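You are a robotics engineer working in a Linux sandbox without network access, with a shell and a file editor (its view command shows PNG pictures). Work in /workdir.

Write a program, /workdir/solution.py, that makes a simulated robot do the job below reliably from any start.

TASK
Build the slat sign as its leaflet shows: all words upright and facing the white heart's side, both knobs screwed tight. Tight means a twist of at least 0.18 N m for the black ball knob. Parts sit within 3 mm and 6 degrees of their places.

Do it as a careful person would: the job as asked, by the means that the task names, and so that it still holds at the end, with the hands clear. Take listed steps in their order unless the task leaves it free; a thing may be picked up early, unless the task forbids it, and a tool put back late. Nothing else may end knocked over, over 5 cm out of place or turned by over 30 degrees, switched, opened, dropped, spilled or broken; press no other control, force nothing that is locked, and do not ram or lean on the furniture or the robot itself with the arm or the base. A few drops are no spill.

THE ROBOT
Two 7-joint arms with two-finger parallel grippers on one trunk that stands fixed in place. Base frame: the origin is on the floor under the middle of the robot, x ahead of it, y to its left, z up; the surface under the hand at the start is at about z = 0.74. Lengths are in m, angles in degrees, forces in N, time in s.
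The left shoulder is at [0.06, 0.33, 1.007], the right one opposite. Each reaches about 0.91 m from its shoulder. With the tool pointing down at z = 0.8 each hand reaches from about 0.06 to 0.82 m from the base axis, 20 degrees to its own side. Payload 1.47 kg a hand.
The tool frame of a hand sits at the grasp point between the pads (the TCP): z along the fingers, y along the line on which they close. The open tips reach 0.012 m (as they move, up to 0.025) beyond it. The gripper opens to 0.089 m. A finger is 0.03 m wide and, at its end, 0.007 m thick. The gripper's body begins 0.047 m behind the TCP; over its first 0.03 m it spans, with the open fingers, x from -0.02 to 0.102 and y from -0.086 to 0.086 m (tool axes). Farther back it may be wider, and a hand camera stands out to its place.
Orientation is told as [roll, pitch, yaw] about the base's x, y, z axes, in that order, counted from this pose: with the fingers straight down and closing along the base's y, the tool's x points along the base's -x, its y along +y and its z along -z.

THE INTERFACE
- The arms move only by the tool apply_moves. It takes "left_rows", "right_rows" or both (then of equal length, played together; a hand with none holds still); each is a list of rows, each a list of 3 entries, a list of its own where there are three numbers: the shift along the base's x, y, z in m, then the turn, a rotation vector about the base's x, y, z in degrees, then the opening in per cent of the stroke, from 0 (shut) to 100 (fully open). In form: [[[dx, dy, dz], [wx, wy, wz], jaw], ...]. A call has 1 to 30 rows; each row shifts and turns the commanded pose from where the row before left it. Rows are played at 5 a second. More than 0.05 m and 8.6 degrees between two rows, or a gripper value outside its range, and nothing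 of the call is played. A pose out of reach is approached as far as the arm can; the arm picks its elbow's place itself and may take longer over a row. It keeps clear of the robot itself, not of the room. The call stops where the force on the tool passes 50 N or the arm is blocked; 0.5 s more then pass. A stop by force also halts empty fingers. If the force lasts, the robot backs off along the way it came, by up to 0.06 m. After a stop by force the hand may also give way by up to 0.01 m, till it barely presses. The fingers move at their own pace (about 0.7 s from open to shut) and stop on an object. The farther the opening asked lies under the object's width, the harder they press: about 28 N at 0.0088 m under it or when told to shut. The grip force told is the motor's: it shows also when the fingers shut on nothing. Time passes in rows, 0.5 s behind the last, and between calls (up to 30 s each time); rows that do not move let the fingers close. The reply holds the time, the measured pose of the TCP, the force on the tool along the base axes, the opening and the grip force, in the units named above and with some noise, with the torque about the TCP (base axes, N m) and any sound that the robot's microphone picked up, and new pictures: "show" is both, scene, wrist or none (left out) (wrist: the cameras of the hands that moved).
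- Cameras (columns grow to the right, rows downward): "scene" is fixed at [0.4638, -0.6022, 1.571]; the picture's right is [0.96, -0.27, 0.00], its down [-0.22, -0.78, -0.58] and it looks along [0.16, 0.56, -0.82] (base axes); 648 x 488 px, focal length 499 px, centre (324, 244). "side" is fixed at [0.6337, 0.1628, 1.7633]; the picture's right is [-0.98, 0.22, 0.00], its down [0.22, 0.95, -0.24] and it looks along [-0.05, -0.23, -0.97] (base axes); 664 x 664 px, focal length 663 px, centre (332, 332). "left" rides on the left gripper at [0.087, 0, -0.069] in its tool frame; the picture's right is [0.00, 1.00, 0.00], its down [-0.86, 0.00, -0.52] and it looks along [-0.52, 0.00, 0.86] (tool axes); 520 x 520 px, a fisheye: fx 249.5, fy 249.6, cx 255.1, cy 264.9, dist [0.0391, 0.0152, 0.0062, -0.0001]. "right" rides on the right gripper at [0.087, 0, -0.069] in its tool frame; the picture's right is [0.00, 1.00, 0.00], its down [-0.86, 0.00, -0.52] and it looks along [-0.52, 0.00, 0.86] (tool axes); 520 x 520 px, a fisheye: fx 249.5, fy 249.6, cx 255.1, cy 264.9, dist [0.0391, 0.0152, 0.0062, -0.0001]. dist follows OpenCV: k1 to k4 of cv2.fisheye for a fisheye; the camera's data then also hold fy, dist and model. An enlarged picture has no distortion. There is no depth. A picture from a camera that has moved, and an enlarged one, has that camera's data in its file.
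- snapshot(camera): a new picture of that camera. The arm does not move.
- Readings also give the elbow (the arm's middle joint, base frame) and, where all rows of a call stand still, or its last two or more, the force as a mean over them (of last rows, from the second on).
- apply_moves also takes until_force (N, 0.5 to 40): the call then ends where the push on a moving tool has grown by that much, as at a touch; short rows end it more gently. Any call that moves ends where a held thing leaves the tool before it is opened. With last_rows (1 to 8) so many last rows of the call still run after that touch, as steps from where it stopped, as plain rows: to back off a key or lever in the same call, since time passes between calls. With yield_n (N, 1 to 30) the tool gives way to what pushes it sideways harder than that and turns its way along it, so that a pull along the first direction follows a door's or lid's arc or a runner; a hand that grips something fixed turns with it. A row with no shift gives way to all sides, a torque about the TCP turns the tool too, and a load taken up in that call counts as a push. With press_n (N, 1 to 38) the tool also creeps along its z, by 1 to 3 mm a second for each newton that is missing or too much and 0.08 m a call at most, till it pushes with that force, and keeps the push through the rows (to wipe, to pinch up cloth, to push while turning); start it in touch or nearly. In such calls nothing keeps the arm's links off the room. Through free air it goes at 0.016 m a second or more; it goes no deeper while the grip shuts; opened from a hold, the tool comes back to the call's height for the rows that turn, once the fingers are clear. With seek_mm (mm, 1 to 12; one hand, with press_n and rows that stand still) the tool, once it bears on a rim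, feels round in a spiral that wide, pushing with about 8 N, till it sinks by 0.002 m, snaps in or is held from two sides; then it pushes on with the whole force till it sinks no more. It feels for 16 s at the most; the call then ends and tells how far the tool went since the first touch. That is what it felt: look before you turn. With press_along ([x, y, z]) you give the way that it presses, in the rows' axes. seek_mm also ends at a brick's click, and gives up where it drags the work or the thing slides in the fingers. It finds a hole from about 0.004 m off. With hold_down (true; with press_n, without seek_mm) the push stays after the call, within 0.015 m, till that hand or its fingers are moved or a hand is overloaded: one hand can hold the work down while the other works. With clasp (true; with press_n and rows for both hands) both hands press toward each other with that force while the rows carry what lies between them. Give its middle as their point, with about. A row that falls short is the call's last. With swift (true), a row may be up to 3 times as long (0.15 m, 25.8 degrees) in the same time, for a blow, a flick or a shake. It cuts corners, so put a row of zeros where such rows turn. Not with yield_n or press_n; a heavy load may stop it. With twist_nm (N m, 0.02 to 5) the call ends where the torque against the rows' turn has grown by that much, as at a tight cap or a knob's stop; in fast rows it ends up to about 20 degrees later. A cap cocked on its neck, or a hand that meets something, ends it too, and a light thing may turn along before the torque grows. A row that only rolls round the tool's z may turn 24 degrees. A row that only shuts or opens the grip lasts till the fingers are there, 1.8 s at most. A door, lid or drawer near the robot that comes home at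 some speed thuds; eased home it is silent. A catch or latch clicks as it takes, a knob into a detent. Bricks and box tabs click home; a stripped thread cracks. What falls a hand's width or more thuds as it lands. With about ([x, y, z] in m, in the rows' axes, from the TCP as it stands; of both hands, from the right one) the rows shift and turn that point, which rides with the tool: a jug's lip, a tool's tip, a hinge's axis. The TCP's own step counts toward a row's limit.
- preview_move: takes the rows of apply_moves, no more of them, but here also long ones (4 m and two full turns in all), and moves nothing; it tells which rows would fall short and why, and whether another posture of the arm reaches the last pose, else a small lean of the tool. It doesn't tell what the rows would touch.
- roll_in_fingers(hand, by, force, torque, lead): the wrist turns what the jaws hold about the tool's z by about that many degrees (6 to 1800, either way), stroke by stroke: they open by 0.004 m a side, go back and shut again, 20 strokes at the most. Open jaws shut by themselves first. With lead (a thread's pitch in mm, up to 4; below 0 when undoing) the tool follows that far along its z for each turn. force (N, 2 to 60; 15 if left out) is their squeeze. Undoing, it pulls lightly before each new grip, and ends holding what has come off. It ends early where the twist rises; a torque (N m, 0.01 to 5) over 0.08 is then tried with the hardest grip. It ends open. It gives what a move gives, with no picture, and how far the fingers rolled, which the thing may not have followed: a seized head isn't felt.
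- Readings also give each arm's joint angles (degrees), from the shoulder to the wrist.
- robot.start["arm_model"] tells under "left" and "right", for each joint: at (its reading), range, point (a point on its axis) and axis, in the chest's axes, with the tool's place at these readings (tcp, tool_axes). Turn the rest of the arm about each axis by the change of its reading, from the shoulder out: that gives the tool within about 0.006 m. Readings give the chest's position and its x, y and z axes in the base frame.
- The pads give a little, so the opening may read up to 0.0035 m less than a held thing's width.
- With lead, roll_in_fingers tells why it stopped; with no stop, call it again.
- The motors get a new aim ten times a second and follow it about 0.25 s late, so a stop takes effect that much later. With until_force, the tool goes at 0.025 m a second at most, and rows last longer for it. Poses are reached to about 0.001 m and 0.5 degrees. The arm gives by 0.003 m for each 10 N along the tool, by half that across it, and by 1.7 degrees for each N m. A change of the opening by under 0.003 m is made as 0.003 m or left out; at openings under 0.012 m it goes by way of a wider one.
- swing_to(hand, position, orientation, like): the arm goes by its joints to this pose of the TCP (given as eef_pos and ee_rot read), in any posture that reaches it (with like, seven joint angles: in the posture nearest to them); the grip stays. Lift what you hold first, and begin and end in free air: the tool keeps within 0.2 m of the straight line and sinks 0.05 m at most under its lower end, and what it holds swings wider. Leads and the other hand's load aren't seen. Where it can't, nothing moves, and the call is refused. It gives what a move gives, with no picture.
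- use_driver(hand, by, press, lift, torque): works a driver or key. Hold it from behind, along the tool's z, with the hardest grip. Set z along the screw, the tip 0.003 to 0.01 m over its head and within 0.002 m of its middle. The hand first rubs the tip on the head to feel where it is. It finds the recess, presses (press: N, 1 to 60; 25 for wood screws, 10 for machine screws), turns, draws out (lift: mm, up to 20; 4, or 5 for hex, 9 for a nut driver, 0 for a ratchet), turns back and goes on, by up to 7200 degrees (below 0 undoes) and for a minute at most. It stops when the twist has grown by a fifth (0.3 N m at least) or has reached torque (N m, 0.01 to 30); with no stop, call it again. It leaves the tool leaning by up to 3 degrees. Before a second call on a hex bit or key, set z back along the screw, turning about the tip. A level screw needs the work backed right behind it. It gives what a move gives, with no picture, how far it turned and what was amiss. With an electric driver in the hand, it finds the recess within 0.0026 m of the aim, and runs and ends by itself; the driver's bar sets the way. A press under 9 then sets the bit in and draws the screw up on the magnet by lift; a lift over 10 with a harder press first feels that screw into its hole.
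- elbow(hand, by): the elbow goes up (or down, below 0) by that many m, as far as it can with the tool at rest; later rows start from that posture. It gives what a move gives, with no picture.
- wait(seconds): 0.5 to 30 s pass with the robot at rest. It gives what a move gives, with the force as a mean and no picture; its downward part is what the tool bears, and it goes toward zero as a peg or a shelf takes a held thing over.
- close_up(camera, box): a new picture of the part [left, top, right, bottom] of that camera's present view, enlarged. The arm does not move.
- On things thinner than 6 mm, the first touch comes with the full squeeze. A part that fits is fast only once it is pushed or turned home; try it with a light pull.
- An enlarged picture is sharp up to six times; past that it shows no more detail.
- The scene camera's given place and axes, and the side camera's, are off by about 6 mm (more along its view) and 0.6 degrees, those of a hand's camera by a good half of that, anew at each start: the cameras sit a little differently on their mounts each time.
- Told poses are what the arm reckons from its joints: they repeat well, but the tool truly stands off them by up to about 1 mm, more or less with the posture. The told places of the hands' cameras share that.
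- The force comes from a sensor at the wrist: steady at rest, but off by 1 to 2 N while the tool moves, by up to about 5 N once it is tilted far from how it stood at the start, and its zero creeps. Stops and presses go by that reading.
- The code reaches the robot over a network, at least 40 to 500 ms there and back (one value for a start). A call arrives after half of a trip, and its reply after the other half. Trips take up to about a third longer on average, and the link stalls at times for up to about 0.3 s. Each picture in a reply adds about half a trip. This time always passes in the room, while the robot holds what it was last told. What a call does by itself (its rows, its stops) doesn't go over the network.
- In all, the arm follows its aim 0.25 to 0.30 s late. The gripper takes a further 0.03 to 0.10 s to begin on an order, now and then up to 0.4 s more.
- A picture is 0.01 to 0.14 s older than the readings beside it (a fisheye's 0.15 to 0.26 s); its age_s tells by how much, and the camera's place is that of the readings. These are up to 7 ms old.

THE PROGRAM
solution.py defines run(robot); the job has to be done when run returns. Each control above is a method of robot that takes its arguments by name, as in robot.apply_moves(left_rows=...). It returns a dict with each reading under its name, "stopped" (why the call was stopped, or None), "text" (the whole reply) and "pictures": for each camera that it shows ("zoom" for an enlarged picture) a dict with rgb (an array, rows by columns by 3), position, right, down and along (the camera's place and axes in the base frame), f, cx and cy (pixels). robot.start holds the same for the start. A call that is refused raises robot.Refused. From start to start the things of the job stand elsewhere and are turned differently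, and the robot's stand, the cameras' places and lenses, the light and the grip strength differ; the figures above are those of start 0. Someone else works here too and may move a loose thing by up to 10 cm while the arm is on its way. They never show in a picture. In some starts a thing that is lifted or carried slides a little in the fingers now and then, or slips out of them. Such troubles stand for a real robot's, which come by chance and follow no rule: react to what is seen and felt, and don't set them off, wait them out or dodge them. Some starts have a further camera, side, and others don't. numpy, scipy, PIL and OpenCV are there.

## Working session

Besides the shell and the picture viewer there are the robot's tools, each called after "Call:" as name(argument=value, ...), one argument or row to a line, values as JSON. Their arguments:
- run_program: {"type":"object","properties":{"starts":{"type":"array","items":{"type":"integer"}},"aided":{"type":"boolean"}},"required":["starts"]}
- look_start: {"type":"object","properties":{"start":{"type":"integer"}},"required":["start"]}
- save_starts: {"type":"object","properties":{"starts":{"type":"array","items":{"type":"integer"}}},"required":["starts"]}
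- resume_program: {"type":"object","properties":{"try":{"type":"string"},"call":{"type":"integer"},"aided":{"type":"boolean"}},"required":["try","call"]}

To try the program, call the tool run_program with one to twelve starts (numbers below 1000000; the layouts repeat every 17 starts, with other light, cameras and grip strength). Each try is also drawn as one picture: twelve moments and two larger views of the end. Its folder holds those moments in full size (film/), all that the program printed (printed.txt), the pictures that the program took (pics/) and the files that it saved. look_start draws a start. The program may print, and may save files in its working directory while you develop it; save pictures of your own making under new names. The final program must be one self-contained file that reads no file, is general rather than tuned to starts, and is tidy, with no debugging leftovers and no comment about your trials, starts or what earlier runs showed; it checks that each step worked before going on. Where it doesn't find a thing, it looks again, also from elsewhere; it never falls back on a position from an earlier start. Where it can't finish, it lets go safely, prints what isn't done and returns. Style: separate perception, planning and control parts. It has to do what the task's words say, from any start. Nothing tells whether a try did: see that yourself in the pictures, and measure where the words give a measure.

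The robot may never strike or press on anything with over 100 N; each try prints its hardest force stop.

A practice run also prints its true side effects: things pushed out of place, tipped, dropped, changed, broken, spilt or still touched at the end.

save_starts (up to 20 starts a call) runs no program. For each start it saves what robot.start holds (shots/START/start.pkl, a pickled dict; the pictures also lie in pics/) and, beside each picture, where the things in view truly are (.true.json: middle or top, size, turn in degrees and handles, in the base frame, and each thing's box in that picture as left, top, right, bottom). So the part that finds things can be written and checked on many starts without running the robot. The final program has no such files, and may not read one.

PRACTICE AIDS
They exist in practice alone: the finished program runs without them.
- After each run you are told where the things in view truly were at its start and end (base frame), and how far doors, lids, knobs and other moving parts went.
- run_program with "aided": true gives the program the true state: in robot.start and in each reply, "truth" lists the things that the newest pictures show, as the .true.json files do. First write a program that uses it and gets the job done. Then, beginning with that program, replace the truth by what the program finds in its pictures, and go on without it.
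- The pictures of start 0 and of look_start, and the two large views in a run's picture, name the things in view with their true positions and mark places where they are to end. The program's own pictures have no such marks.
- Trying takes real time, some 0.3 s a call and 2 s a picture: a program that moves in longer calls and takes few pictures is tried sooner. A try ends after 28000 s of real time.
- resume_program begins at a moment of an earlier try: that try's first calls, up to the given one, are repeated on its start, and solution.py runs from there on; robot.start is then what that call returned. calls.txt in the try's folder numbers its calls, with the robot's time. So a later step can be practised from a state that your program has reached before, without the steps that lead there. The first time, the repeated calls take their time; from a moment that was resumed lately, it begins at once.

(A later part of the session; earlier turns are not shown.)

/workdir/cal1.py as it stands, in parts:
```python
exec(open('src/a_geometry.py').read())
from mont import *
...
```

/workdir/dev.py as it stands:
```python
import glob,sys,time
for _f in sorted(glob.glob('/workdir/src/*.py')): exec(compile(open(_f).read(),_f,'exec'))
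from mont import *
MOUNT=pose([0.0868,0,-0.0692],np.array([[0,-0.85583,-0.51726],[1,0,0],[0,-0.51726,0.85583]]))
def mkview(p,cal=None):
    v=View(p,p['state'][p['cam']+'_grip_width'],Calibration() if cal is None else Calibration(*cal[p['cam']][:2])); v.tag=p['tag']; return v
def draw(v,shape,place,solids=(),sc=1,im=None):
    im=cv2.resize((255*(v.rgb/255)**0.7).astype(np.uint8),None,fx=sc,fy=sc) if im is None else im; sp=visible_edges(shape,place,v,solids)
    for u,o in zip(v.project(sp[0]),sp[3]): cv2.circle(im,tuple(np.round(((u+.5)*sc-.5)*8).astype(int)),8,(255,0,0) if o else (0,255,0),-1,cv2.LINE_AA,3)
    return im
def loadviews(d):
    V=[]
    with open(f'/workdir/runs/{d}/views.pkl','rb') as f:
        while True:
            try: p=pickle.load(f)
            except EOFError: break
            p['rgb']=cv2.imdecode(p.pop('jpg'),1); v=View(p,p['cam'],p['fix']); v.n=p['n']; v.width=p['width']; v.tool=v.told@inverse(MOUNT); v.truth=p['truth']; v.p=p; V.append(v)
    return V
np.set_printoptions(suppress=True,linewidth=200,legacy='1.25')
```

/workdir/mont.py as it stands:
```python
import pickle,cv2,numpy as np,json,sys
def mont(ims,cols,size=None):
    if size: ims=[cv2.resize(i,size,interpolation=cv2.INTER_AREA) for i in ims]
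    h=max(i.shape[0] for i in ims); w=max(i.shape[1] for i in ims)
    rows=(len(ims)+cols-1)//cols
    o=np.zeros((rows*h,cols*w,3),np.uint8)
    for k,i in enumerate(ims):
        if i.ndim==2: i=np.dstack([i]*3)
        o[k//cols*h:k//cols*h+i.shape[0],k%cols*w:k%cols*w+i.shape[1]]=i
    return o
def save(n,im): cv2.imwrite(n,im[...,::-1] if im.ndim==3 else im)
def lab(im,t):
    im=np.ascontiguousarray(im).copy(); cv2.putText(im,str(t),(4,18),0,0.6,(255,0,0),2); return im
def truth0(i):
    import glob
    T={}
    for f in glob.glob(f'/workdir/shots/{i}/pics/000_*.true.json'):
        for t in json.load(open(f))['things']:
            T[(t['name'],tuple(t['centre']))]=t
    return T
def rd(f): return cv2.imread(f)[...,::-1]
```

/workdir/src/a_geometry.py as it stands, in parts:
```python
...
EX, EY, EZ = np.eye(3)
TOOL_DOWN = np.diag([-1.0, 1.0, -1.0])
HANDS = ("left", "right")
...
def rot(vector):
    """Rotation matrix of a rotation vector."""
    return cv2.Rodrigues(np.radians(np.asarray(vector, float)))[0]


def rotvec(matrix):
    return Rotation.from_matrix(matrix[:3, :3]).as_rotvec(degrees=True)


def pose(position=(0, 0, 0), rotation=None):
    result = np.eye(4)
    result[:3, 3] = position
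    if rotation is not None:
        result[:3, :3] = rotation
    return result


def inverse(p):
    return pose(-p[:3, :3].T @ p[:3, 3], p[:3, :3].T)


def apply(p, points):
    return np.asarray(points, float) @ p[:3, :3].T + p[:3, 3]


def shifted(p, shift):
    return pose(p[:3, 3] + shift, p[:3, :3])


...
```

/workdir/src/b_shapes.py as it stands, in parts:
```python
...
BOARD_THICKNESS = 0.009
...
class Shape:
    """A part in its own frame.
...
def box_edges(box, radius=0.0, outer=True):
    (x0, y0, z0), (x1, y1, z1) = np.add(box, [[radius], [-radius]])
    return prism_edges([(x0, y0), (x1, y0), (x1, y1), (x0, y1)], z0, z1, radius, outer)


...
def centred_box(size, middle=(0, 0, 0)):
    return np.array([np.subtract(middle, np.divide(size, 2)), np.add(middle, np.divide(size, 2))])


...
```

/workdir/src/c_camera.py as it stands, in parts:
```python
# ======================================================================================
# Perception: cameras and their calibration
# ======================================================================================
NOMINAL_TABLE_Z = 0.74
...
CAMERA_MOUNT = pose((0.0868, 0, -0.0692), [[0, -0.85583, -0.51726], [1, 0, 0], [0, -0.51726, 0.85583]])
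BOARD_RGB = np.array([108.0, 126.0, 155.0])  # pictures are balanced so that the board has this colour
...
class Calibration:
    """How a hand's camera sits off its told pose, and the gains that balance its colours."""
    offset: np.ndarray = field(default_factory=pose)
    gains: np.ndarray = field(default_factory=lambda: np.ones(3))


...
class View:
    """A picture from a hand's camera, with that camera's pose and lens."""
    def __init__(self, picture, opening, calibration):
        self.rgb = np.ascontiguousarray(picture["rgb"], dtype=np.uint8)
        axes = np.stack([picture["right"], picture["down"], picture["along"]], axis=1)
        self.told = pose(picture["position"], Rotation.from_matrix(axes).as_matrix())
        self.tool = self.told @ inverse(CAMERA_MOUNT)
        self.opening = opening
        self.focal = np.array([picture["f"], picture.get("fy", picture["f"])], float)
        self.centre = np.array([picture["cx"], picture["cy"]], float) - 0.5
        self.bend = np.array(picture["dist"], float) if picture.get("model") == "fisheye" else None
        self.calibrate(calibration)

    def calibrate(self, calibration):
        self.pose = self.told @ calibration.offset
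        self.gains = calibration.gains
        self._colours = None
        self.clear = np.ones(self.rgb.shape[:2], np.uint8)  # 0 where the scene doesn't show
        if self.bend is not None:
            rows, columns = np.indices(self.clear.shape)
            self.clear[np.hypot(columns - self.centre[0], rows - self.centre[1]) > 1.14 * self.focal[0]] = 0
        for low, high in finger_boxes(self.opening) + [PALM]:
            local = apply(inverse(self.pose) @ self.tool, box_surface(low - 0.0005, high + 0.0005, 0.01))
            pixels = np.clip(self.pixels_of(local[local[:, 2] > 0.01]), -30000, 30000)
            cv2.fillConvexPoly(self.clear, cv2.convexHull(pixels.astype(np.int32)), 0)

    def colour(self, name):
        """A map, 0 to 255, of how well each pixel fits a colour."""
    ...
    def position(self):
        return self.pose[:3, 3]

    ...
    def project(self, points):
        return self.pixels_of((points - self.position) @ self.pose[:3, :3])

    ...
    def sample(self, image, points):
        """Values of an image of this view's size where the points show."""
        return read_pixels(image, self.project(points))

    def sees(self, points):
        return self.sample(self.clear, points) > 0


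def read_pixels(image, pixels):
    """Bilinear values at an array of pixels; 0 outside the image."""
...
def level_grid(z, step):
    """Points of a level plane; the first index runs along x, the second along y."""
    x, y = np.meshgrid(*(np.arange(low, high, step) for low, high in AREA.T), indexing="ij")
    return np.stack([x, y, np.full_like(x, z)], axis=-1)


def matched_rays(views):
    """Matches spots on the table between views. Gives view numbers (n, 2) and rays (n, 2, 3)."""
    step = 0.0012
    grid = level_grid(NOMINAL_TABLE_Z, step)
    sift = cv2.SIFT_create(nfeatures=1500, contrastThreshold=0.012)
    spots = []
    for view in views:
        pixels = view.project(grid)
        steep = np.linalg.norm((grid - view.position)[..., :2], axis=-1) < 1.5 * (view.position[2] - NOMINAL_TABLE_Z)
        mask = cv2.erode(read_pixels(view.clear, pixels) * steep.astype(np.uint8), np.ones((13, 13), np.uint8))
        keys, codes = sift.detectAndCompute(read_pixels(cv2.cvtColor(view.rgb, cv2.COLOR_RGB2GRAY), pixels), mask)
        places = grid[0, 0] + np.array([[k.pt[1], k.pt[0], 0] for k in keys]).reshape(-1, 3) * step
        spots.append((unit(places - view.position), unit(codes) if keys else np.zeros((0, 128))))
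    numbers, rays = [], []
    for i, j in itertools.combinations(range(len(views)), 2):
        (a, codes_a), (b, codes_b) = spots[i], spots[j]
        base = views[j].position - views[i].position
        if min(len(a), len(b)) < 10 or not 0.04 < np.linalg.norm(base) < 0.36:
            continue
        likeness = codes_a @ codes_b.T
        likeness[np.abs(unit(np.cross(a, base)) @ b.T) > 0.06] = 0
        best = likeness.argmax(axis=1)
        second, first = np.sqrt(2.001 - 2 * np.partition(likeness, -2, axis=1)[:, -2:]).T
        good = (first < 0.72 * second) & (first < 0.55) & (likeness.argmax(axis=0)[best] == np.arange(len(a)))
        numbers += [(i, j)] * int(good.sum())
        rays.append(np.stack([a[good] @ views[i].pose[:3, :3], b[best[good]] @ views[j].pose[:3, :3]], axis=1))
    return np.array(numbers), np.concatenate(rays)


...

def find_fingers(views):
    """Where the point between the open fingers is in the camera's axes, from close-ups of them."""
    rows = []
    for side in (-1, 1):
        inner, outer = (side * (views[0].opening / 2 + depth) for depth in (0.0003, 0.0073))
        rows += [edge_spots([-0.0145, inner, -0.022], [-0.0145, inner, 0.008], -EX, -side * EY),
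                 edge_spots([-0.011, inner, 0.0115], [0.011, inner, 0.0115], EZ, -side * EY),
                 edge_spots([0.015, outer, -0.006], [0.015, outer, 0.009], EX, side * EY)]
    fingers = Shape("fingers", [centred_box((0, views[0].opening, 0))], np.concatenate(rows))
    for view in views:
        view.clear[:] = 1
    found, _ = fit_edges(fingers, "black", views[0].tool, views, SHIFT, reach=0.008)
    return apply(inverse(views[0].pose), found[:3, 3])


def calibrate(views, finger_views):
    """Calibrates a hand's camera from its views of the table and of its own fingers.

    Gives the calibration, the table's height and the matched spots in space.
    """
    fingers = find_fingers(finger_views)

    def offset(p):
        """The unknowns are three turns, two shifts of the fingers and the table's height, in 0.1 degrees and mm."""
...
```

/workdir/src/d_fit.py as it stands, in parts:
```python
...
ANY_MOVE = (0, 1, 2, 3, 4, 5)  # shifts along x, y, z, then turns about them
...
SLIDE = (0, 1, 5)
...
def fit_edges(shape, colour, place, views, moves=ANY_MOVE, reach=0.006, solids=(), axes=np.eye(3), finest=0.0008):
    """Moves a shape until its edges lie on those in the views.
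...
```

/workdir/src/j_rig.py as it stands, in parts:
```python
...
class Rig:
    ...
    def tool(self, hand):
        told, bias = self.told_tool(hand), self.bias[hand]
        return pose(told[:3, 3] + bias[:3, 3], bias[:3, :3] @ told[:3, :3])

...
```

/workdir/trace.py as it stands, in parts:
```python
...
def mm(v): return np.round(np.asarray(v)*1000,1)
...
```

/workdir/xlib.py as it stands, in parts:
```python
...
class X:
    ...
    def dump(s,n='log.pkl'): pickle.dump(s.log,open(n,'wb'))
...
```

View /workdir/v/a.png

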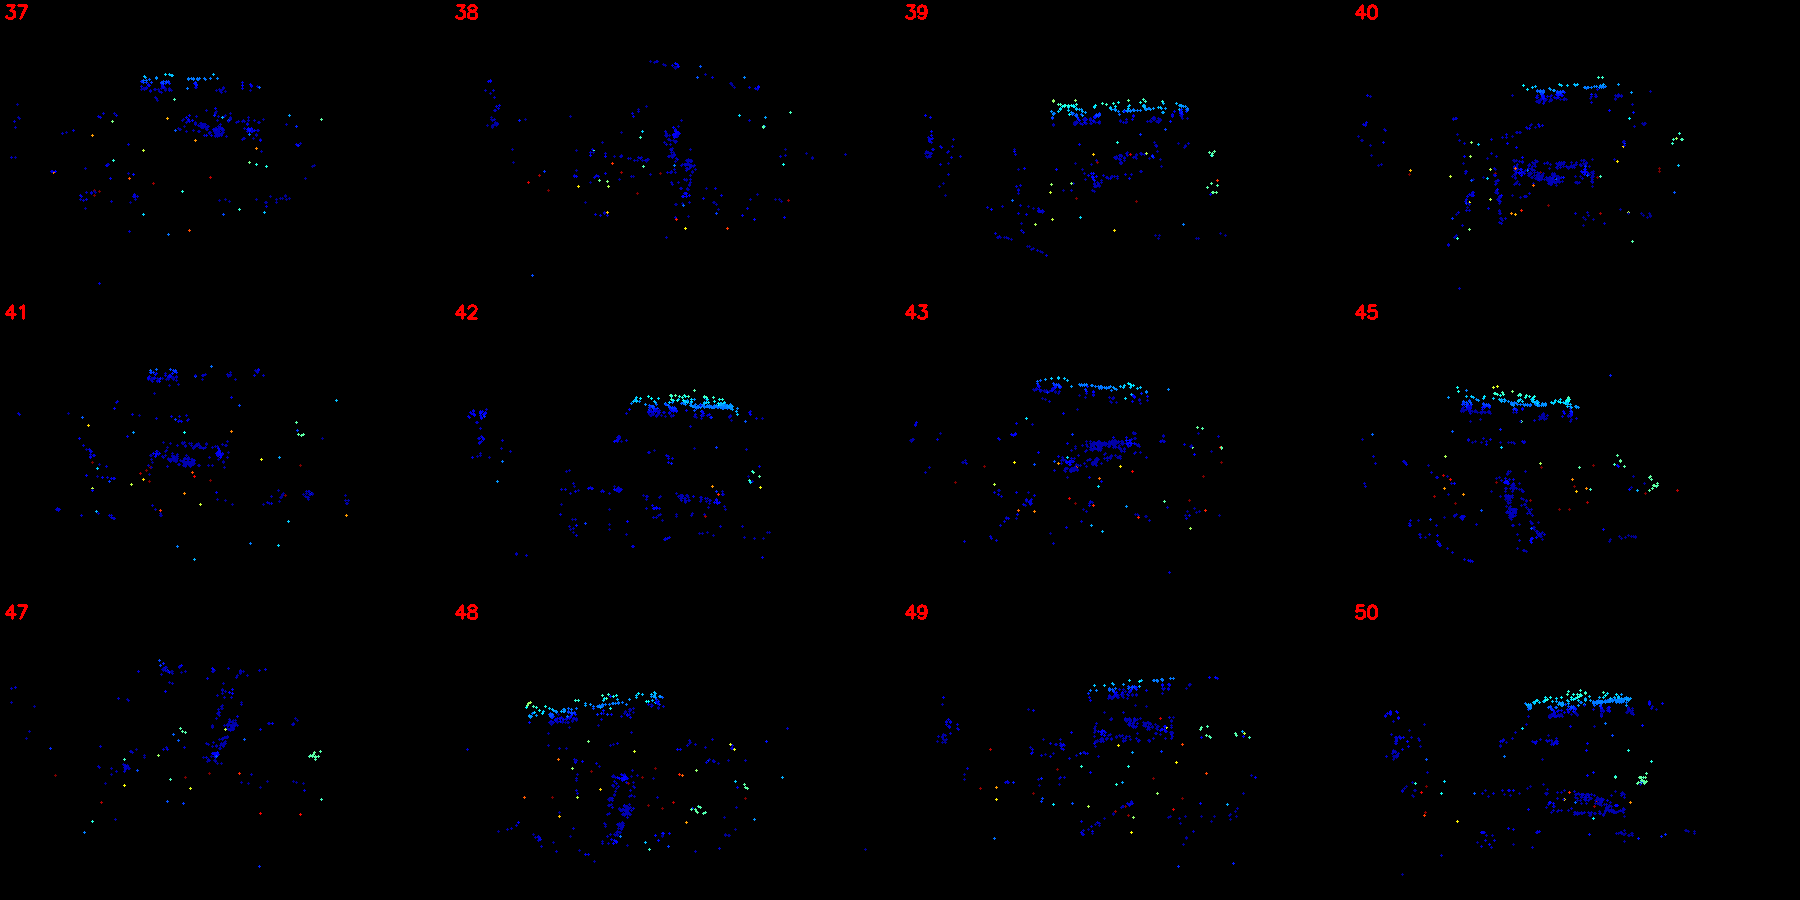

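```bash
cd /workdir && cat > t13.py <<'E'
from dev import *
cal=pickle.load(open('cal.pkl','rb')); ims=[]
for s,h in ((42,'left'),(43,'right'),(38,'right')):
    d=f'runs/008_start{s}'; L=pickle.load(open(d+'/log.pkl','rb'))
    F=[mkview(p) for p in L if p['tag']=='finger' and p['cam']==h]
    print([ (find_fingers(f)*1000).round(1) for f in (F[:2],F[2:])], F[0].opening)
    pts=cal[d][h][3]; print(np.histogram(pts[:,2],[-1,0.1,0.5,0.7,0.72,0.73,0.735,0.738,0.742,0.745,0.748,0.751,0.755,0.76,0.8,2])[0])
    V=[mkview(p,cal[d]) for p in L if p['tag']=='survey' and p['cam']==h]
    print(np.array([np.r_[(v.tool[:3,3]-p['state'][h+'_eef_pos'])*1000] for v,p in zip(V,[p for p in L if p['tag']=='survey' and p['cam']==h])]).round(1).T)
    g=level_grid(0.749,0.0015); acc=0;w=0
    for v in V:
        m=v.sample(v.clear,g)*(np.linalg.norm((g-v.position)[...,:2],axis=-1)<0.4); acc=acc+v.sample(v.rgb,g)*m[...,None].astype(float); w=w+m
    im=(acc/(w[...,None]+1e-6)).astype(np.uint8)
    for p in pts:
        if abs(p[2]-0.745)<0.01: cv2.circle(im,(int((p[1]+0.72)/0.0015),int((p[0]-0.1)/0.0015)),2,(255,0,0),-1)
    ims.append(im[:440,:600] if h=='right' else im[:440,280:]); ims.append(mont([f.rgb for f in F[:2]],2,(300,300)))
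save('v/a.png',mont(ims[::2]+ims[1::2],3)[:740])
E
python3 t13.py
```

```text
[array([ -2.6,  41.8, 105.2]), array([ -2.6,  41.9, 105.3])] 0.0887
[  1   2   4   2  13  27  41 122  94  59  75  82 102 320  19]
[[ 0.5  0.4  0.8  0.2  0.4  0.3  0.7  0.6  0.6  0.4]
 [-0.3  0.  -0.1 -0.3 -0.4 -0.4 -0.5 -0.5 -0.5 -0. ]
 [ 0.   0.   0.2 -0.1 -0.2 -0.2  0.2  0.2  0.2  0.1]]
[array([ -0.6,  34.4, 101.8]), array([ -0.6,  34.4, 101.8])] 0.0888
[  3   5   5   3   9  51 193 405  78 130  92  48  79 516  67]
[[-3.4 -0.7  1.6 -1.   1.7  1.6 -1.4  1.4  0.1 -2.9]
 [ 0.5  2.3 -0.1 -2.7 -0.4  0.1 -2.7 -0.8  2.   0.9]
 [-0.9 -0.9 -0.9 -0.9 -0.8 -1.  -0.8 -1.  -0.9 -0.9]]
[array([ 1.8, 40.4, 97.1]), array([ 1.8, 40.4, 97.1])] 0.0888
[ 18   4   4   3   9  13  29  56  37  78  80  44  98 377  27]
[[ 0.2  0.2 -0.2 -0.3 -0.3 -0.5 -0.2 -0.3 -0.1  0.2]
 [-0.4 -0.7 -0.7 -0.5 -1.  -0.8 -0.2 -0.9 -0.8 -0.4]
 [ 0.2  0.3  0.2  0.4  0.5  0.4  0.6  0.2  0.3  0.2]]
```

View /workdir/v/a.png

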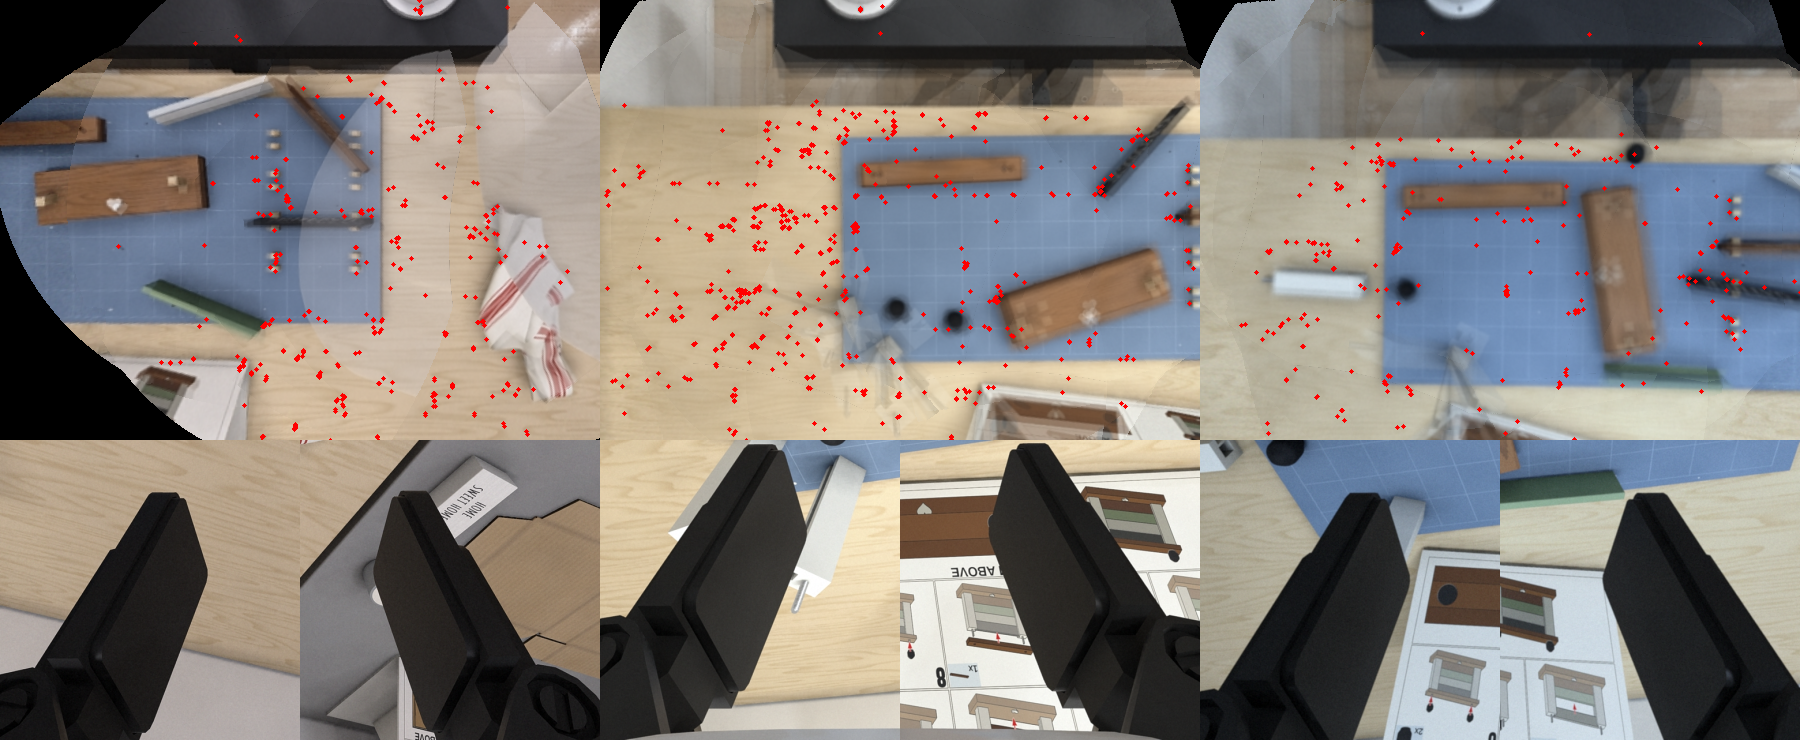

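```bash
cd /workdir && python3 - <<'E'
s=open('src/c_camera.py').read()
a=s.index('def matched_rays'); b=s.index('def find_fingers'); c=s.index('def calibrate(views, f')
s=s[:a]+'''def matched_rays(views, board_z):
    """Follows spots on the board from view to view. Gives view numbers (n, 2) and rays (n, 2, 3)."""
    step = 0.0012
    grid = level_grid(board_z, step)
    prints, masks = [], []
    for view in views:
        pixels = view.project(grid)
        steep = np.linalg.norm((grid - view.position)[..., :2], axis=-1) < 1.3 * (view.position[2] - board_z)
        blue = (read_pixels(view.colour("blue") * view.clear, pixels) > 100) & steep
        mask = ndimage.binary_erosion(ndimage.binary_closing(blue, iterations=2), iterations=3).astype(np.float32)
        grey = np.log(read_pixels(view.rgb.astype(np.float32).mean(axis=2), pixels) + 4) * mask
        fine, coarse = (cv2.GaussianBlur(grey, (0, 0), s) / (cv2.GaussianBlur(mask, (0, 0), s) + 1e-6) for s in (1, 4))
        prints.append((128 + 127 * np.tanh(20 * (fine - coarse)) * mask).astype(np.uint8))
        masks.append((cv2.blur(mask, (21, 21)) > 0.9).astype(np.uint8))
    numbers, rays = [], []
    for i, j in itertools.combinations(range(len(views)), 2):
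        spots = cv2.goodFeaturesToTrack(prints[i], 80, 0.01, 12, mask=masks[i] & masks[j], blockSize=9)
        if spots is None:
            continue
        found, good, _ = cv2.calcOpticalFlowPyrLK(prints[i], prints[j], spots, None, winSize=(25, 25), maxLevel=2)
        cells = np.concatenate([spots, found], axis=1)[good[:, 0] > 0]
        places = grid[0, 0] + step * (cells[..., 1:] * EX + cells[..., :1] * EY)
        numbers += [(i, j)] * len(places)
        rays.append(np.stack([apply(inverse(views[k].pose), places[:, n]) for n, k in enumerate((i, j))], axis=1))
    if len(numbers) < 50:
        raise Setback("the project board isn't in sight")
    return np.array(numbers), np.concatenate(rays)


'''+s[b:c]+'''def told_mount(views, tools):
    """The camera's told pose on the tool, and by how much its told places stand off the tool's."""
    slopes = np.concatenate([np.c_[tool[:3, :3], EX, EY] for tool in tools])
    gaps = np.concatenate([view.told[:3, 3] - tool[:3, 3] for view, tool in zip(views, tools)])
    answer = np.linalg.lstsq(slopes, gaps, rcond=None)[0]
    turn = Rotation.from_matrix([tool[:3, :3].T @ view.told[:3, :3] for view, tool in zip(views, tools)]).mean()
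    return pose(answer[:3], turn.as_matrix()), np.r_[answer[3:], 0]


def calibrate(views, tools, finger_views):
    """Calibrates a hand's camera from its views of the board and of its own fingers.

    Gives the calibration and the board's height.
    """
    pixels = np.concatenate([view.rgb[view.clear > 0][::7] for view in views]).astype(float)
    gains = BOARD_RGB / np.median(pixels[(pixels[:, 2] > 1.18 * pixels[:, 0]) & (pixels[:, 2] > 100)], axis=0)
    mount, shift = told_mount(views, tools)
    fingers = find_fingers(finger_views)

    def offset(p):
        """The unknowns: three turns in 0.1 degrees, then two shifts of the fingers and the board's height in mm."""
        turn = rot(p[:3] / 10)
        return pose(apply(inverse(mount), (p[3] / 1000, p[4] / 1000, 0)) - turn @ fingers, turn)

    def gaps_on_board(p, numbers, rays):
        poses = (np.array([view.told for view in views]) @ offset(p))[numbers]
        origins, lines = poses[..., :3, 3], np.einsum("nkij,nkj->nki", poses[..., :3, :3], rays)
        hits = origins + lines * ((p[5] / 1000 - origins[..., 2]) / lines[..., 2])[..., None]
        return np.r_[(hits[:, 0, :2] - hits[:, 1, :2]).ravel() * 1000, p[:5] * 0.2]

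    unknowns = np.r_[np.zeros(5), 1000 * (NOMINAL_TABLE_Z + BOARD_THICKNESS)]
    for spread in (2.0, 0.4, None):
        calibration = Calibration(mount, shift, offset(unknowns), gains)
        for view in views:
            view.calibrate(calibration)
        if spread:
            matches = matched_rays(views, unknowns[5] / 1000)
            unknowns = least_squares(gaps_on_board, unknowns, args=matches, loss="cauchy", f_scale=spread).x
            print("calibration", np.round(unknowns, 1), len(matches[0]), np.median(np.abs(gaps_on_board(unknowns, *matches))).round(2))  #DEV
    return calibration, unknowns[5] / 1000


'''
s=s.replace('''    """How a hand's camera sits off its told pose, and the gains that balance its colours."""
    offset: np.ndarray = field(default_factory=pose)
    gains: np.ndarray = field(default_factory=lambda: np.ones(3))
''','''    mount: np.ndarray = field(default_factory=CAMERA_MOUNT.copy)  # the camera's told pose on the tool
    shift: np.ndarray = field(default_factory=lambda: np.zeros(3))  # of its told places from the tool's
    offset: np.ndarray = field(default_factory=pose)  # of its true pose from the told one
    gains: np.ndarray = field(default_factory=lambda: np.ones(3))  # that balance its colours
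''')
s=s.replace('''        self.tool = self.told @ inverse(CAMERA_MOUNT)
''','').replace('''        self.pose = self.told @ calibration.offset
''','''        told = shifted(self.told, -calibration.shift)
        self.pose, self.tool = told @ calibration.offset, told @ inverse(calibration.mount)
''')
open('src/c_camera.py','w').write(s)
s=open('src/a_geometry.py').read()
s=s.replace('''# ======================================================================================
# Geometry''','''
class Setback(Exception):
    """A step didn't work out; the text says what is amiss."""


# ======================================================================================
# Geometry''')
open('src/a_geometry.py','w').write(s)
s=open('dev.py').read()
s=s.replace("[:2])); v.tag","[:4])); v.tag")
open('dev.py','w').write(s)
E
cat > t12.py <<'E'
from dev import *
out={}
for d in sorted(glob.glob('runs/008*')):
    L=pickle.load(open(d+'/log.pkl','rb')); out[d]={}; t=time.time()
    for h in HANDS:
        P=[p for p in L if p['tag']=='survey' and p['cam']==h]
        T=[pose(p['state'][h+'_eef_pos'],Rotation.from_euler('xyz',p['state'][h+'_ee_rot'],degrees=True).as_matrix()@TOOL_DOWN) for p in P]
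        c,z=calibrate([mkview(p) for p in P],T,[mkview(p) for p in L if p['tag']=='finger' and p['cam']==h][:2])
        out[d][h]=(c.mount,c.shift,c.offset,c.gains,z)
    print(d,round(time.time()-t,1))
pickle.dump(out,open('cal.pkl','wb'))
E
python3 t12.py | sed 's/calibration//' | paste - - - - - | cut -c1-230
```

```text
 [  1.   -1.   -1.9  -0.    0.4 748.5] 3600 0.39	 [  1.1  -1.   -1.8  -0.1   0.3 748.4] 3600 0.4	 [  1.   -1.3   1.   -0.5   0.2 749.2] 3574 0.44	 [  1.2  -1.2   1.   -0.6   0.2 749. ] 3572 0.44	runs/008_start37 7.4
 [ -2.   -2.3   0.9   0.3   0.4 748.5] 3043 0.57	 [ -1.9  -2.3   0.9   0.2   0.4 748.5] 3035 0.57	 [ -0.7  -2.5   1.6  -1.    0.5 748.5] 3600 0.75	 [ -0.5  -2.8   1.6  -1.2   0.7 748.2] 3600 0.72	runs/008_start38 7.7
 [ -2.9   0.7  -0.3  -0.   -0.1 748.5] 3127 0.73	 [ -3.1   0.4  -0.4  -0.    0.1 748.3] 3092 0.7	 [  4.9   3.   -1.5  -0.6  -0.1 748.8] 3600 0.81	 [  5.1   2.7  -1.6  -0.6   0.1 748.6] 3600 0.79	runs/008_start39 8.0
 [ -3.8  -0.7  -3.8   0.4   0.4 748.9] 3444 0.51	 [ -3.7  -0.8  -3.9   0.3   0.4 748.6] 3459 0.48	 [  1.2  -2.1  -4.3   0.5   0.8 748.5] 3600 0.39	 [  1.4  -2.   -4.2   0.4   0.8 748.4] 3600 0.4	runs/008_start40 7.9
 [  0.6   3.3   3.3   0.7   0.4 748.8] 3600 0.46	 [  0.8   3.5   3.4   0.6   0.3 748.7] 3600 0.46	 [ -1.9  -1.    0.6  -0.    0.6 748.3] 3598 0.48	 [ -1.5  -1.    0.6  -0.3   0.5 748.3] 3599 0.47	runs/008_start41 6.8
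 [ -1.2  -0.7   2.6  -0.2   0.1 747.7] 3301 0.52	 [ -1.2  -0.9   2.5  -0.2   0.3 747.7] 3308 0.52	 [ -0.2  -4.1   1.   -0.8   0.6 748.9] 3600 0.67	 [ -0.4  -4.4   1.   -0.7   0.9 748.7] 3600 0.67	runs/008_start42 6.7
 [  1.6  -0.8  -3.1   0.1   0.5 748.5] 3507 0.37	 [  1.7  -0.8  -3.1   0.    0.5 748.4] 3551 0.36	 [ -0.9  -1.8   1.8  -0.7   0.4 749. ] 3600 0.43	 [ -0.8  -1.8   1.8  -0.8   0.4 748.8] 3600 0.43	runs/008_start43 6.6
 [ -0.7   2.   -0.4  -0.3   0.4 748.1] 3600 0.36	 [ -0.6   2.1  -0.3  -0.3   0.4 748. ] 3600 0.37	 [ -4.    0.2  -0.9  -0.3   0.3 748.7] 3538 0.38	 [ -3.9   0.2  -0.8  -0.3   0.2 748.6] 3528 0.38	runs/008_start45 7.2
 [ -1.2  -0.3   0.   -0.1   0.3 748.8] 3569 0.43	 [ -1.2  -0.4   0.   -0.1   0.3 748.8] 3547 0.44	 [  0.1  -1.6  -1.7  -0.5   0.6 748.7] 3600 0.51	 [  0.3  -1.6  -1.8  -0.6   0.6 748.5] 3600 0.49	runs/008_start47 6.9
 [  2.2  -0.2   1.3  -0.1   0.1 749. ] 3600 0.94	 [  2.4  -0.1   1.2  -0.1   0.1 748.6] 3600 0.92	 [  0.6  -1.1   1.1  -0.3   0.4 748.2] 3508 0.49	 [  0.7  -1.    1.1  -0.4   0.3 748.1] 3523 0.5	runs/008_start48 7.9
 [  1.8   2.3   2.5   0.6   0.3 747.9] 3055 0.47	 [  1.9   2.3   2.5   0.5   0.2 748. ] 3135 0.47	 [  0.4   0.8   1.8  -0.4   0.2 749. ] 3600 0.38	 [  0.5   0.8   1.7  -0.4   0.2 748.9] 3600 0.39	runs/008_start49 7.7
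 [  2.3  -1.4  -3.7   0.5   0.3 748.5] 2910 0.54	 [  2.8  -1.3  -3.8   0.    0.3 748.5] 2994 0.51	 [  1.1  -0.1  -1.4  -0.6   0.1 749.6] 3600 0.64	 [  1.1  -0.2  -1.6  -0.6   0.3 749.3] 3600 0.63	runs/008_start50 7.8
```

```bash
cd /workdir && python3 - <<'E'
s=open('src/c_camera.py').read()
a=s.index('    for spread in (2.0, 0.4, None):')
s=s[:a]+'''    for view in views:
        view.calibrate(Calibration(mount, shift, offset(unknowns), gains))
    matches = matched_rays(views, unknowns[5] / 1000)
    for spread in (2.0, 0.4):
        unknowns = least_squares(gaps_on_board, unknowns, args=matches, loss="cauchy", f_scale=spread).x
    print("calibration", np.round(unknowns, 1), len(matches[0]), np.median(np.abs(gaps_on_board(unknowns, *matches))).round(2))  #DEV
    calibration = Calibration(mount, shift, offset(unknowns), gains)
    for view in views:
        view.calibrate(calibration)
    return calibration, unknowns[5] / 1000


'''
open('src/c_camera.py','w').write(s)
E
cat > t13.py <<'E'
from dev import *
cal=pickle.load(open('cal.pkl','rb')); ims=[]; M=[]
b=centred_box((0.34,0.68,0.009),(0,0,-0.0045)); BOARD=Shape('board',[b],box_edges(b))
b=centred_box((0.002,0.42,0.297),(0.001,0,0.1485)); SHEET=Shape('sheet',[b],box_edges(b))
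LF={9:([0.798,0.052],-96),12:([0.731,0.115],-83),0:([0.836,-0.124],-76)}
for d in list(cal)[:8]:
    L=pickle.load(open(d+'/log.pkl','rb')); B=[t for t in truth0(int(d[-2:])%17).values() if 'board' in t['name']][0]
    V=[mkview(p,cal[d]) for p in L if p['tag']=='survey']
    P0=pose(B['centre'],rot(EZ*(B['yaw']+90))); P,s=fit_edges(BOARD,'blue',P0,V,SLIDE,0.006,finest=0.002); print(((P-P0)[:3,3]*1000).round(1),round(s,2))
    x,y=np.meshgrid(np.arange(-0.18,0.18,0.0005),np.arange(0.1,0.36,0.0005),indexing='ij'); row=[]
    for z in (0.008,0.012):
        g=apply(P,np.stack([x,y,x*0+z],-1)); A=np.array([np.where((v.sees(g)&(np.linalg.norm((g-v.position)[...,:2],axis=-1)<0.35))[...,None],v.sample(v.rgb,g),np.nan) for v in V if v.position[1]>-0.05],np.float32)
        row.append(np.nanmean(A,0))
    M.append(np.hstack(row))
ims=[np.nanmedian(M,0).astype(np.uint8)]
V=[]
with open('runs/009_start12/views.pkl','rb') as f:
    for i in range(24):
        p=pickle.load(f); p['rgb']=cv2.imdecode(p.pop('jpg'),1)
        if p.get('model')=='fisheye': V.append(View(p,p['width'],Calibration()))
c,yaw=LF[12]; F=pose(c+[0.74],rot(EZ*(yaw+90)))
R=[]
for x0 in (-0.1,-0.09):
  for tilt in (24,27,30):
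    P,s=fit_edges(SHEET,'white',F@pose([x0,0,0],rot(EY*tilt)),V,ANY_MOVE,0.012,finest=0.003); R.append((s,P)); r=inverse(F)@P; print(round(s,2),(r[:3,3]*1000).round(1),rotvec(r).round(1))
P=max(R,key=lambda r:r[0])[1]
ims+=[draw(v,SHEET,P) for v in sorted(V,key=lambda v:-v.sees(apply(P,SHEET.edges[:,:3])).sum())[:1]]
o=np.zeros((720,1560,3),np.uint8); o[:,:1040]=ims[0]; o[:520,1040:]=ims[1]; save('v/a.png',o)
E
python3 t13.py 2>&1 | grep -v -i warn
```

```text
[0.2 0.7 0. ] 0.86
[-0.6 -0.5  0. ] 0.78
[0.1 0.8 0. ] 0.87
[ 0.1 -0.3  0. ] 0.94
[ 0.7 -0.3  0. ] 0.86
[-0.5  0.5  0. ] 0.78
[-0.  0.  0.] 0.89
[0.3 0.1 0. ] 0.83
0.59 [-94.8  -0.6   1.6] [-0.1 30.  -0.1]
0.59 [-94.8  -0.6   1.6] [-0.1 30.  -0.1]
0.59 [-94.8  -0.6   1.6] [-0.1 30.  -0.1]
0.59 [-94.8  -0.6   1.6] [-0.1 30.  -0.1]
0.59 [-94.8  -0.6   1.6] [-0.1 30.  -0.1]
0.59 [-94.8  -0.6   1.6] [-0.1 30.  -0.1]
```

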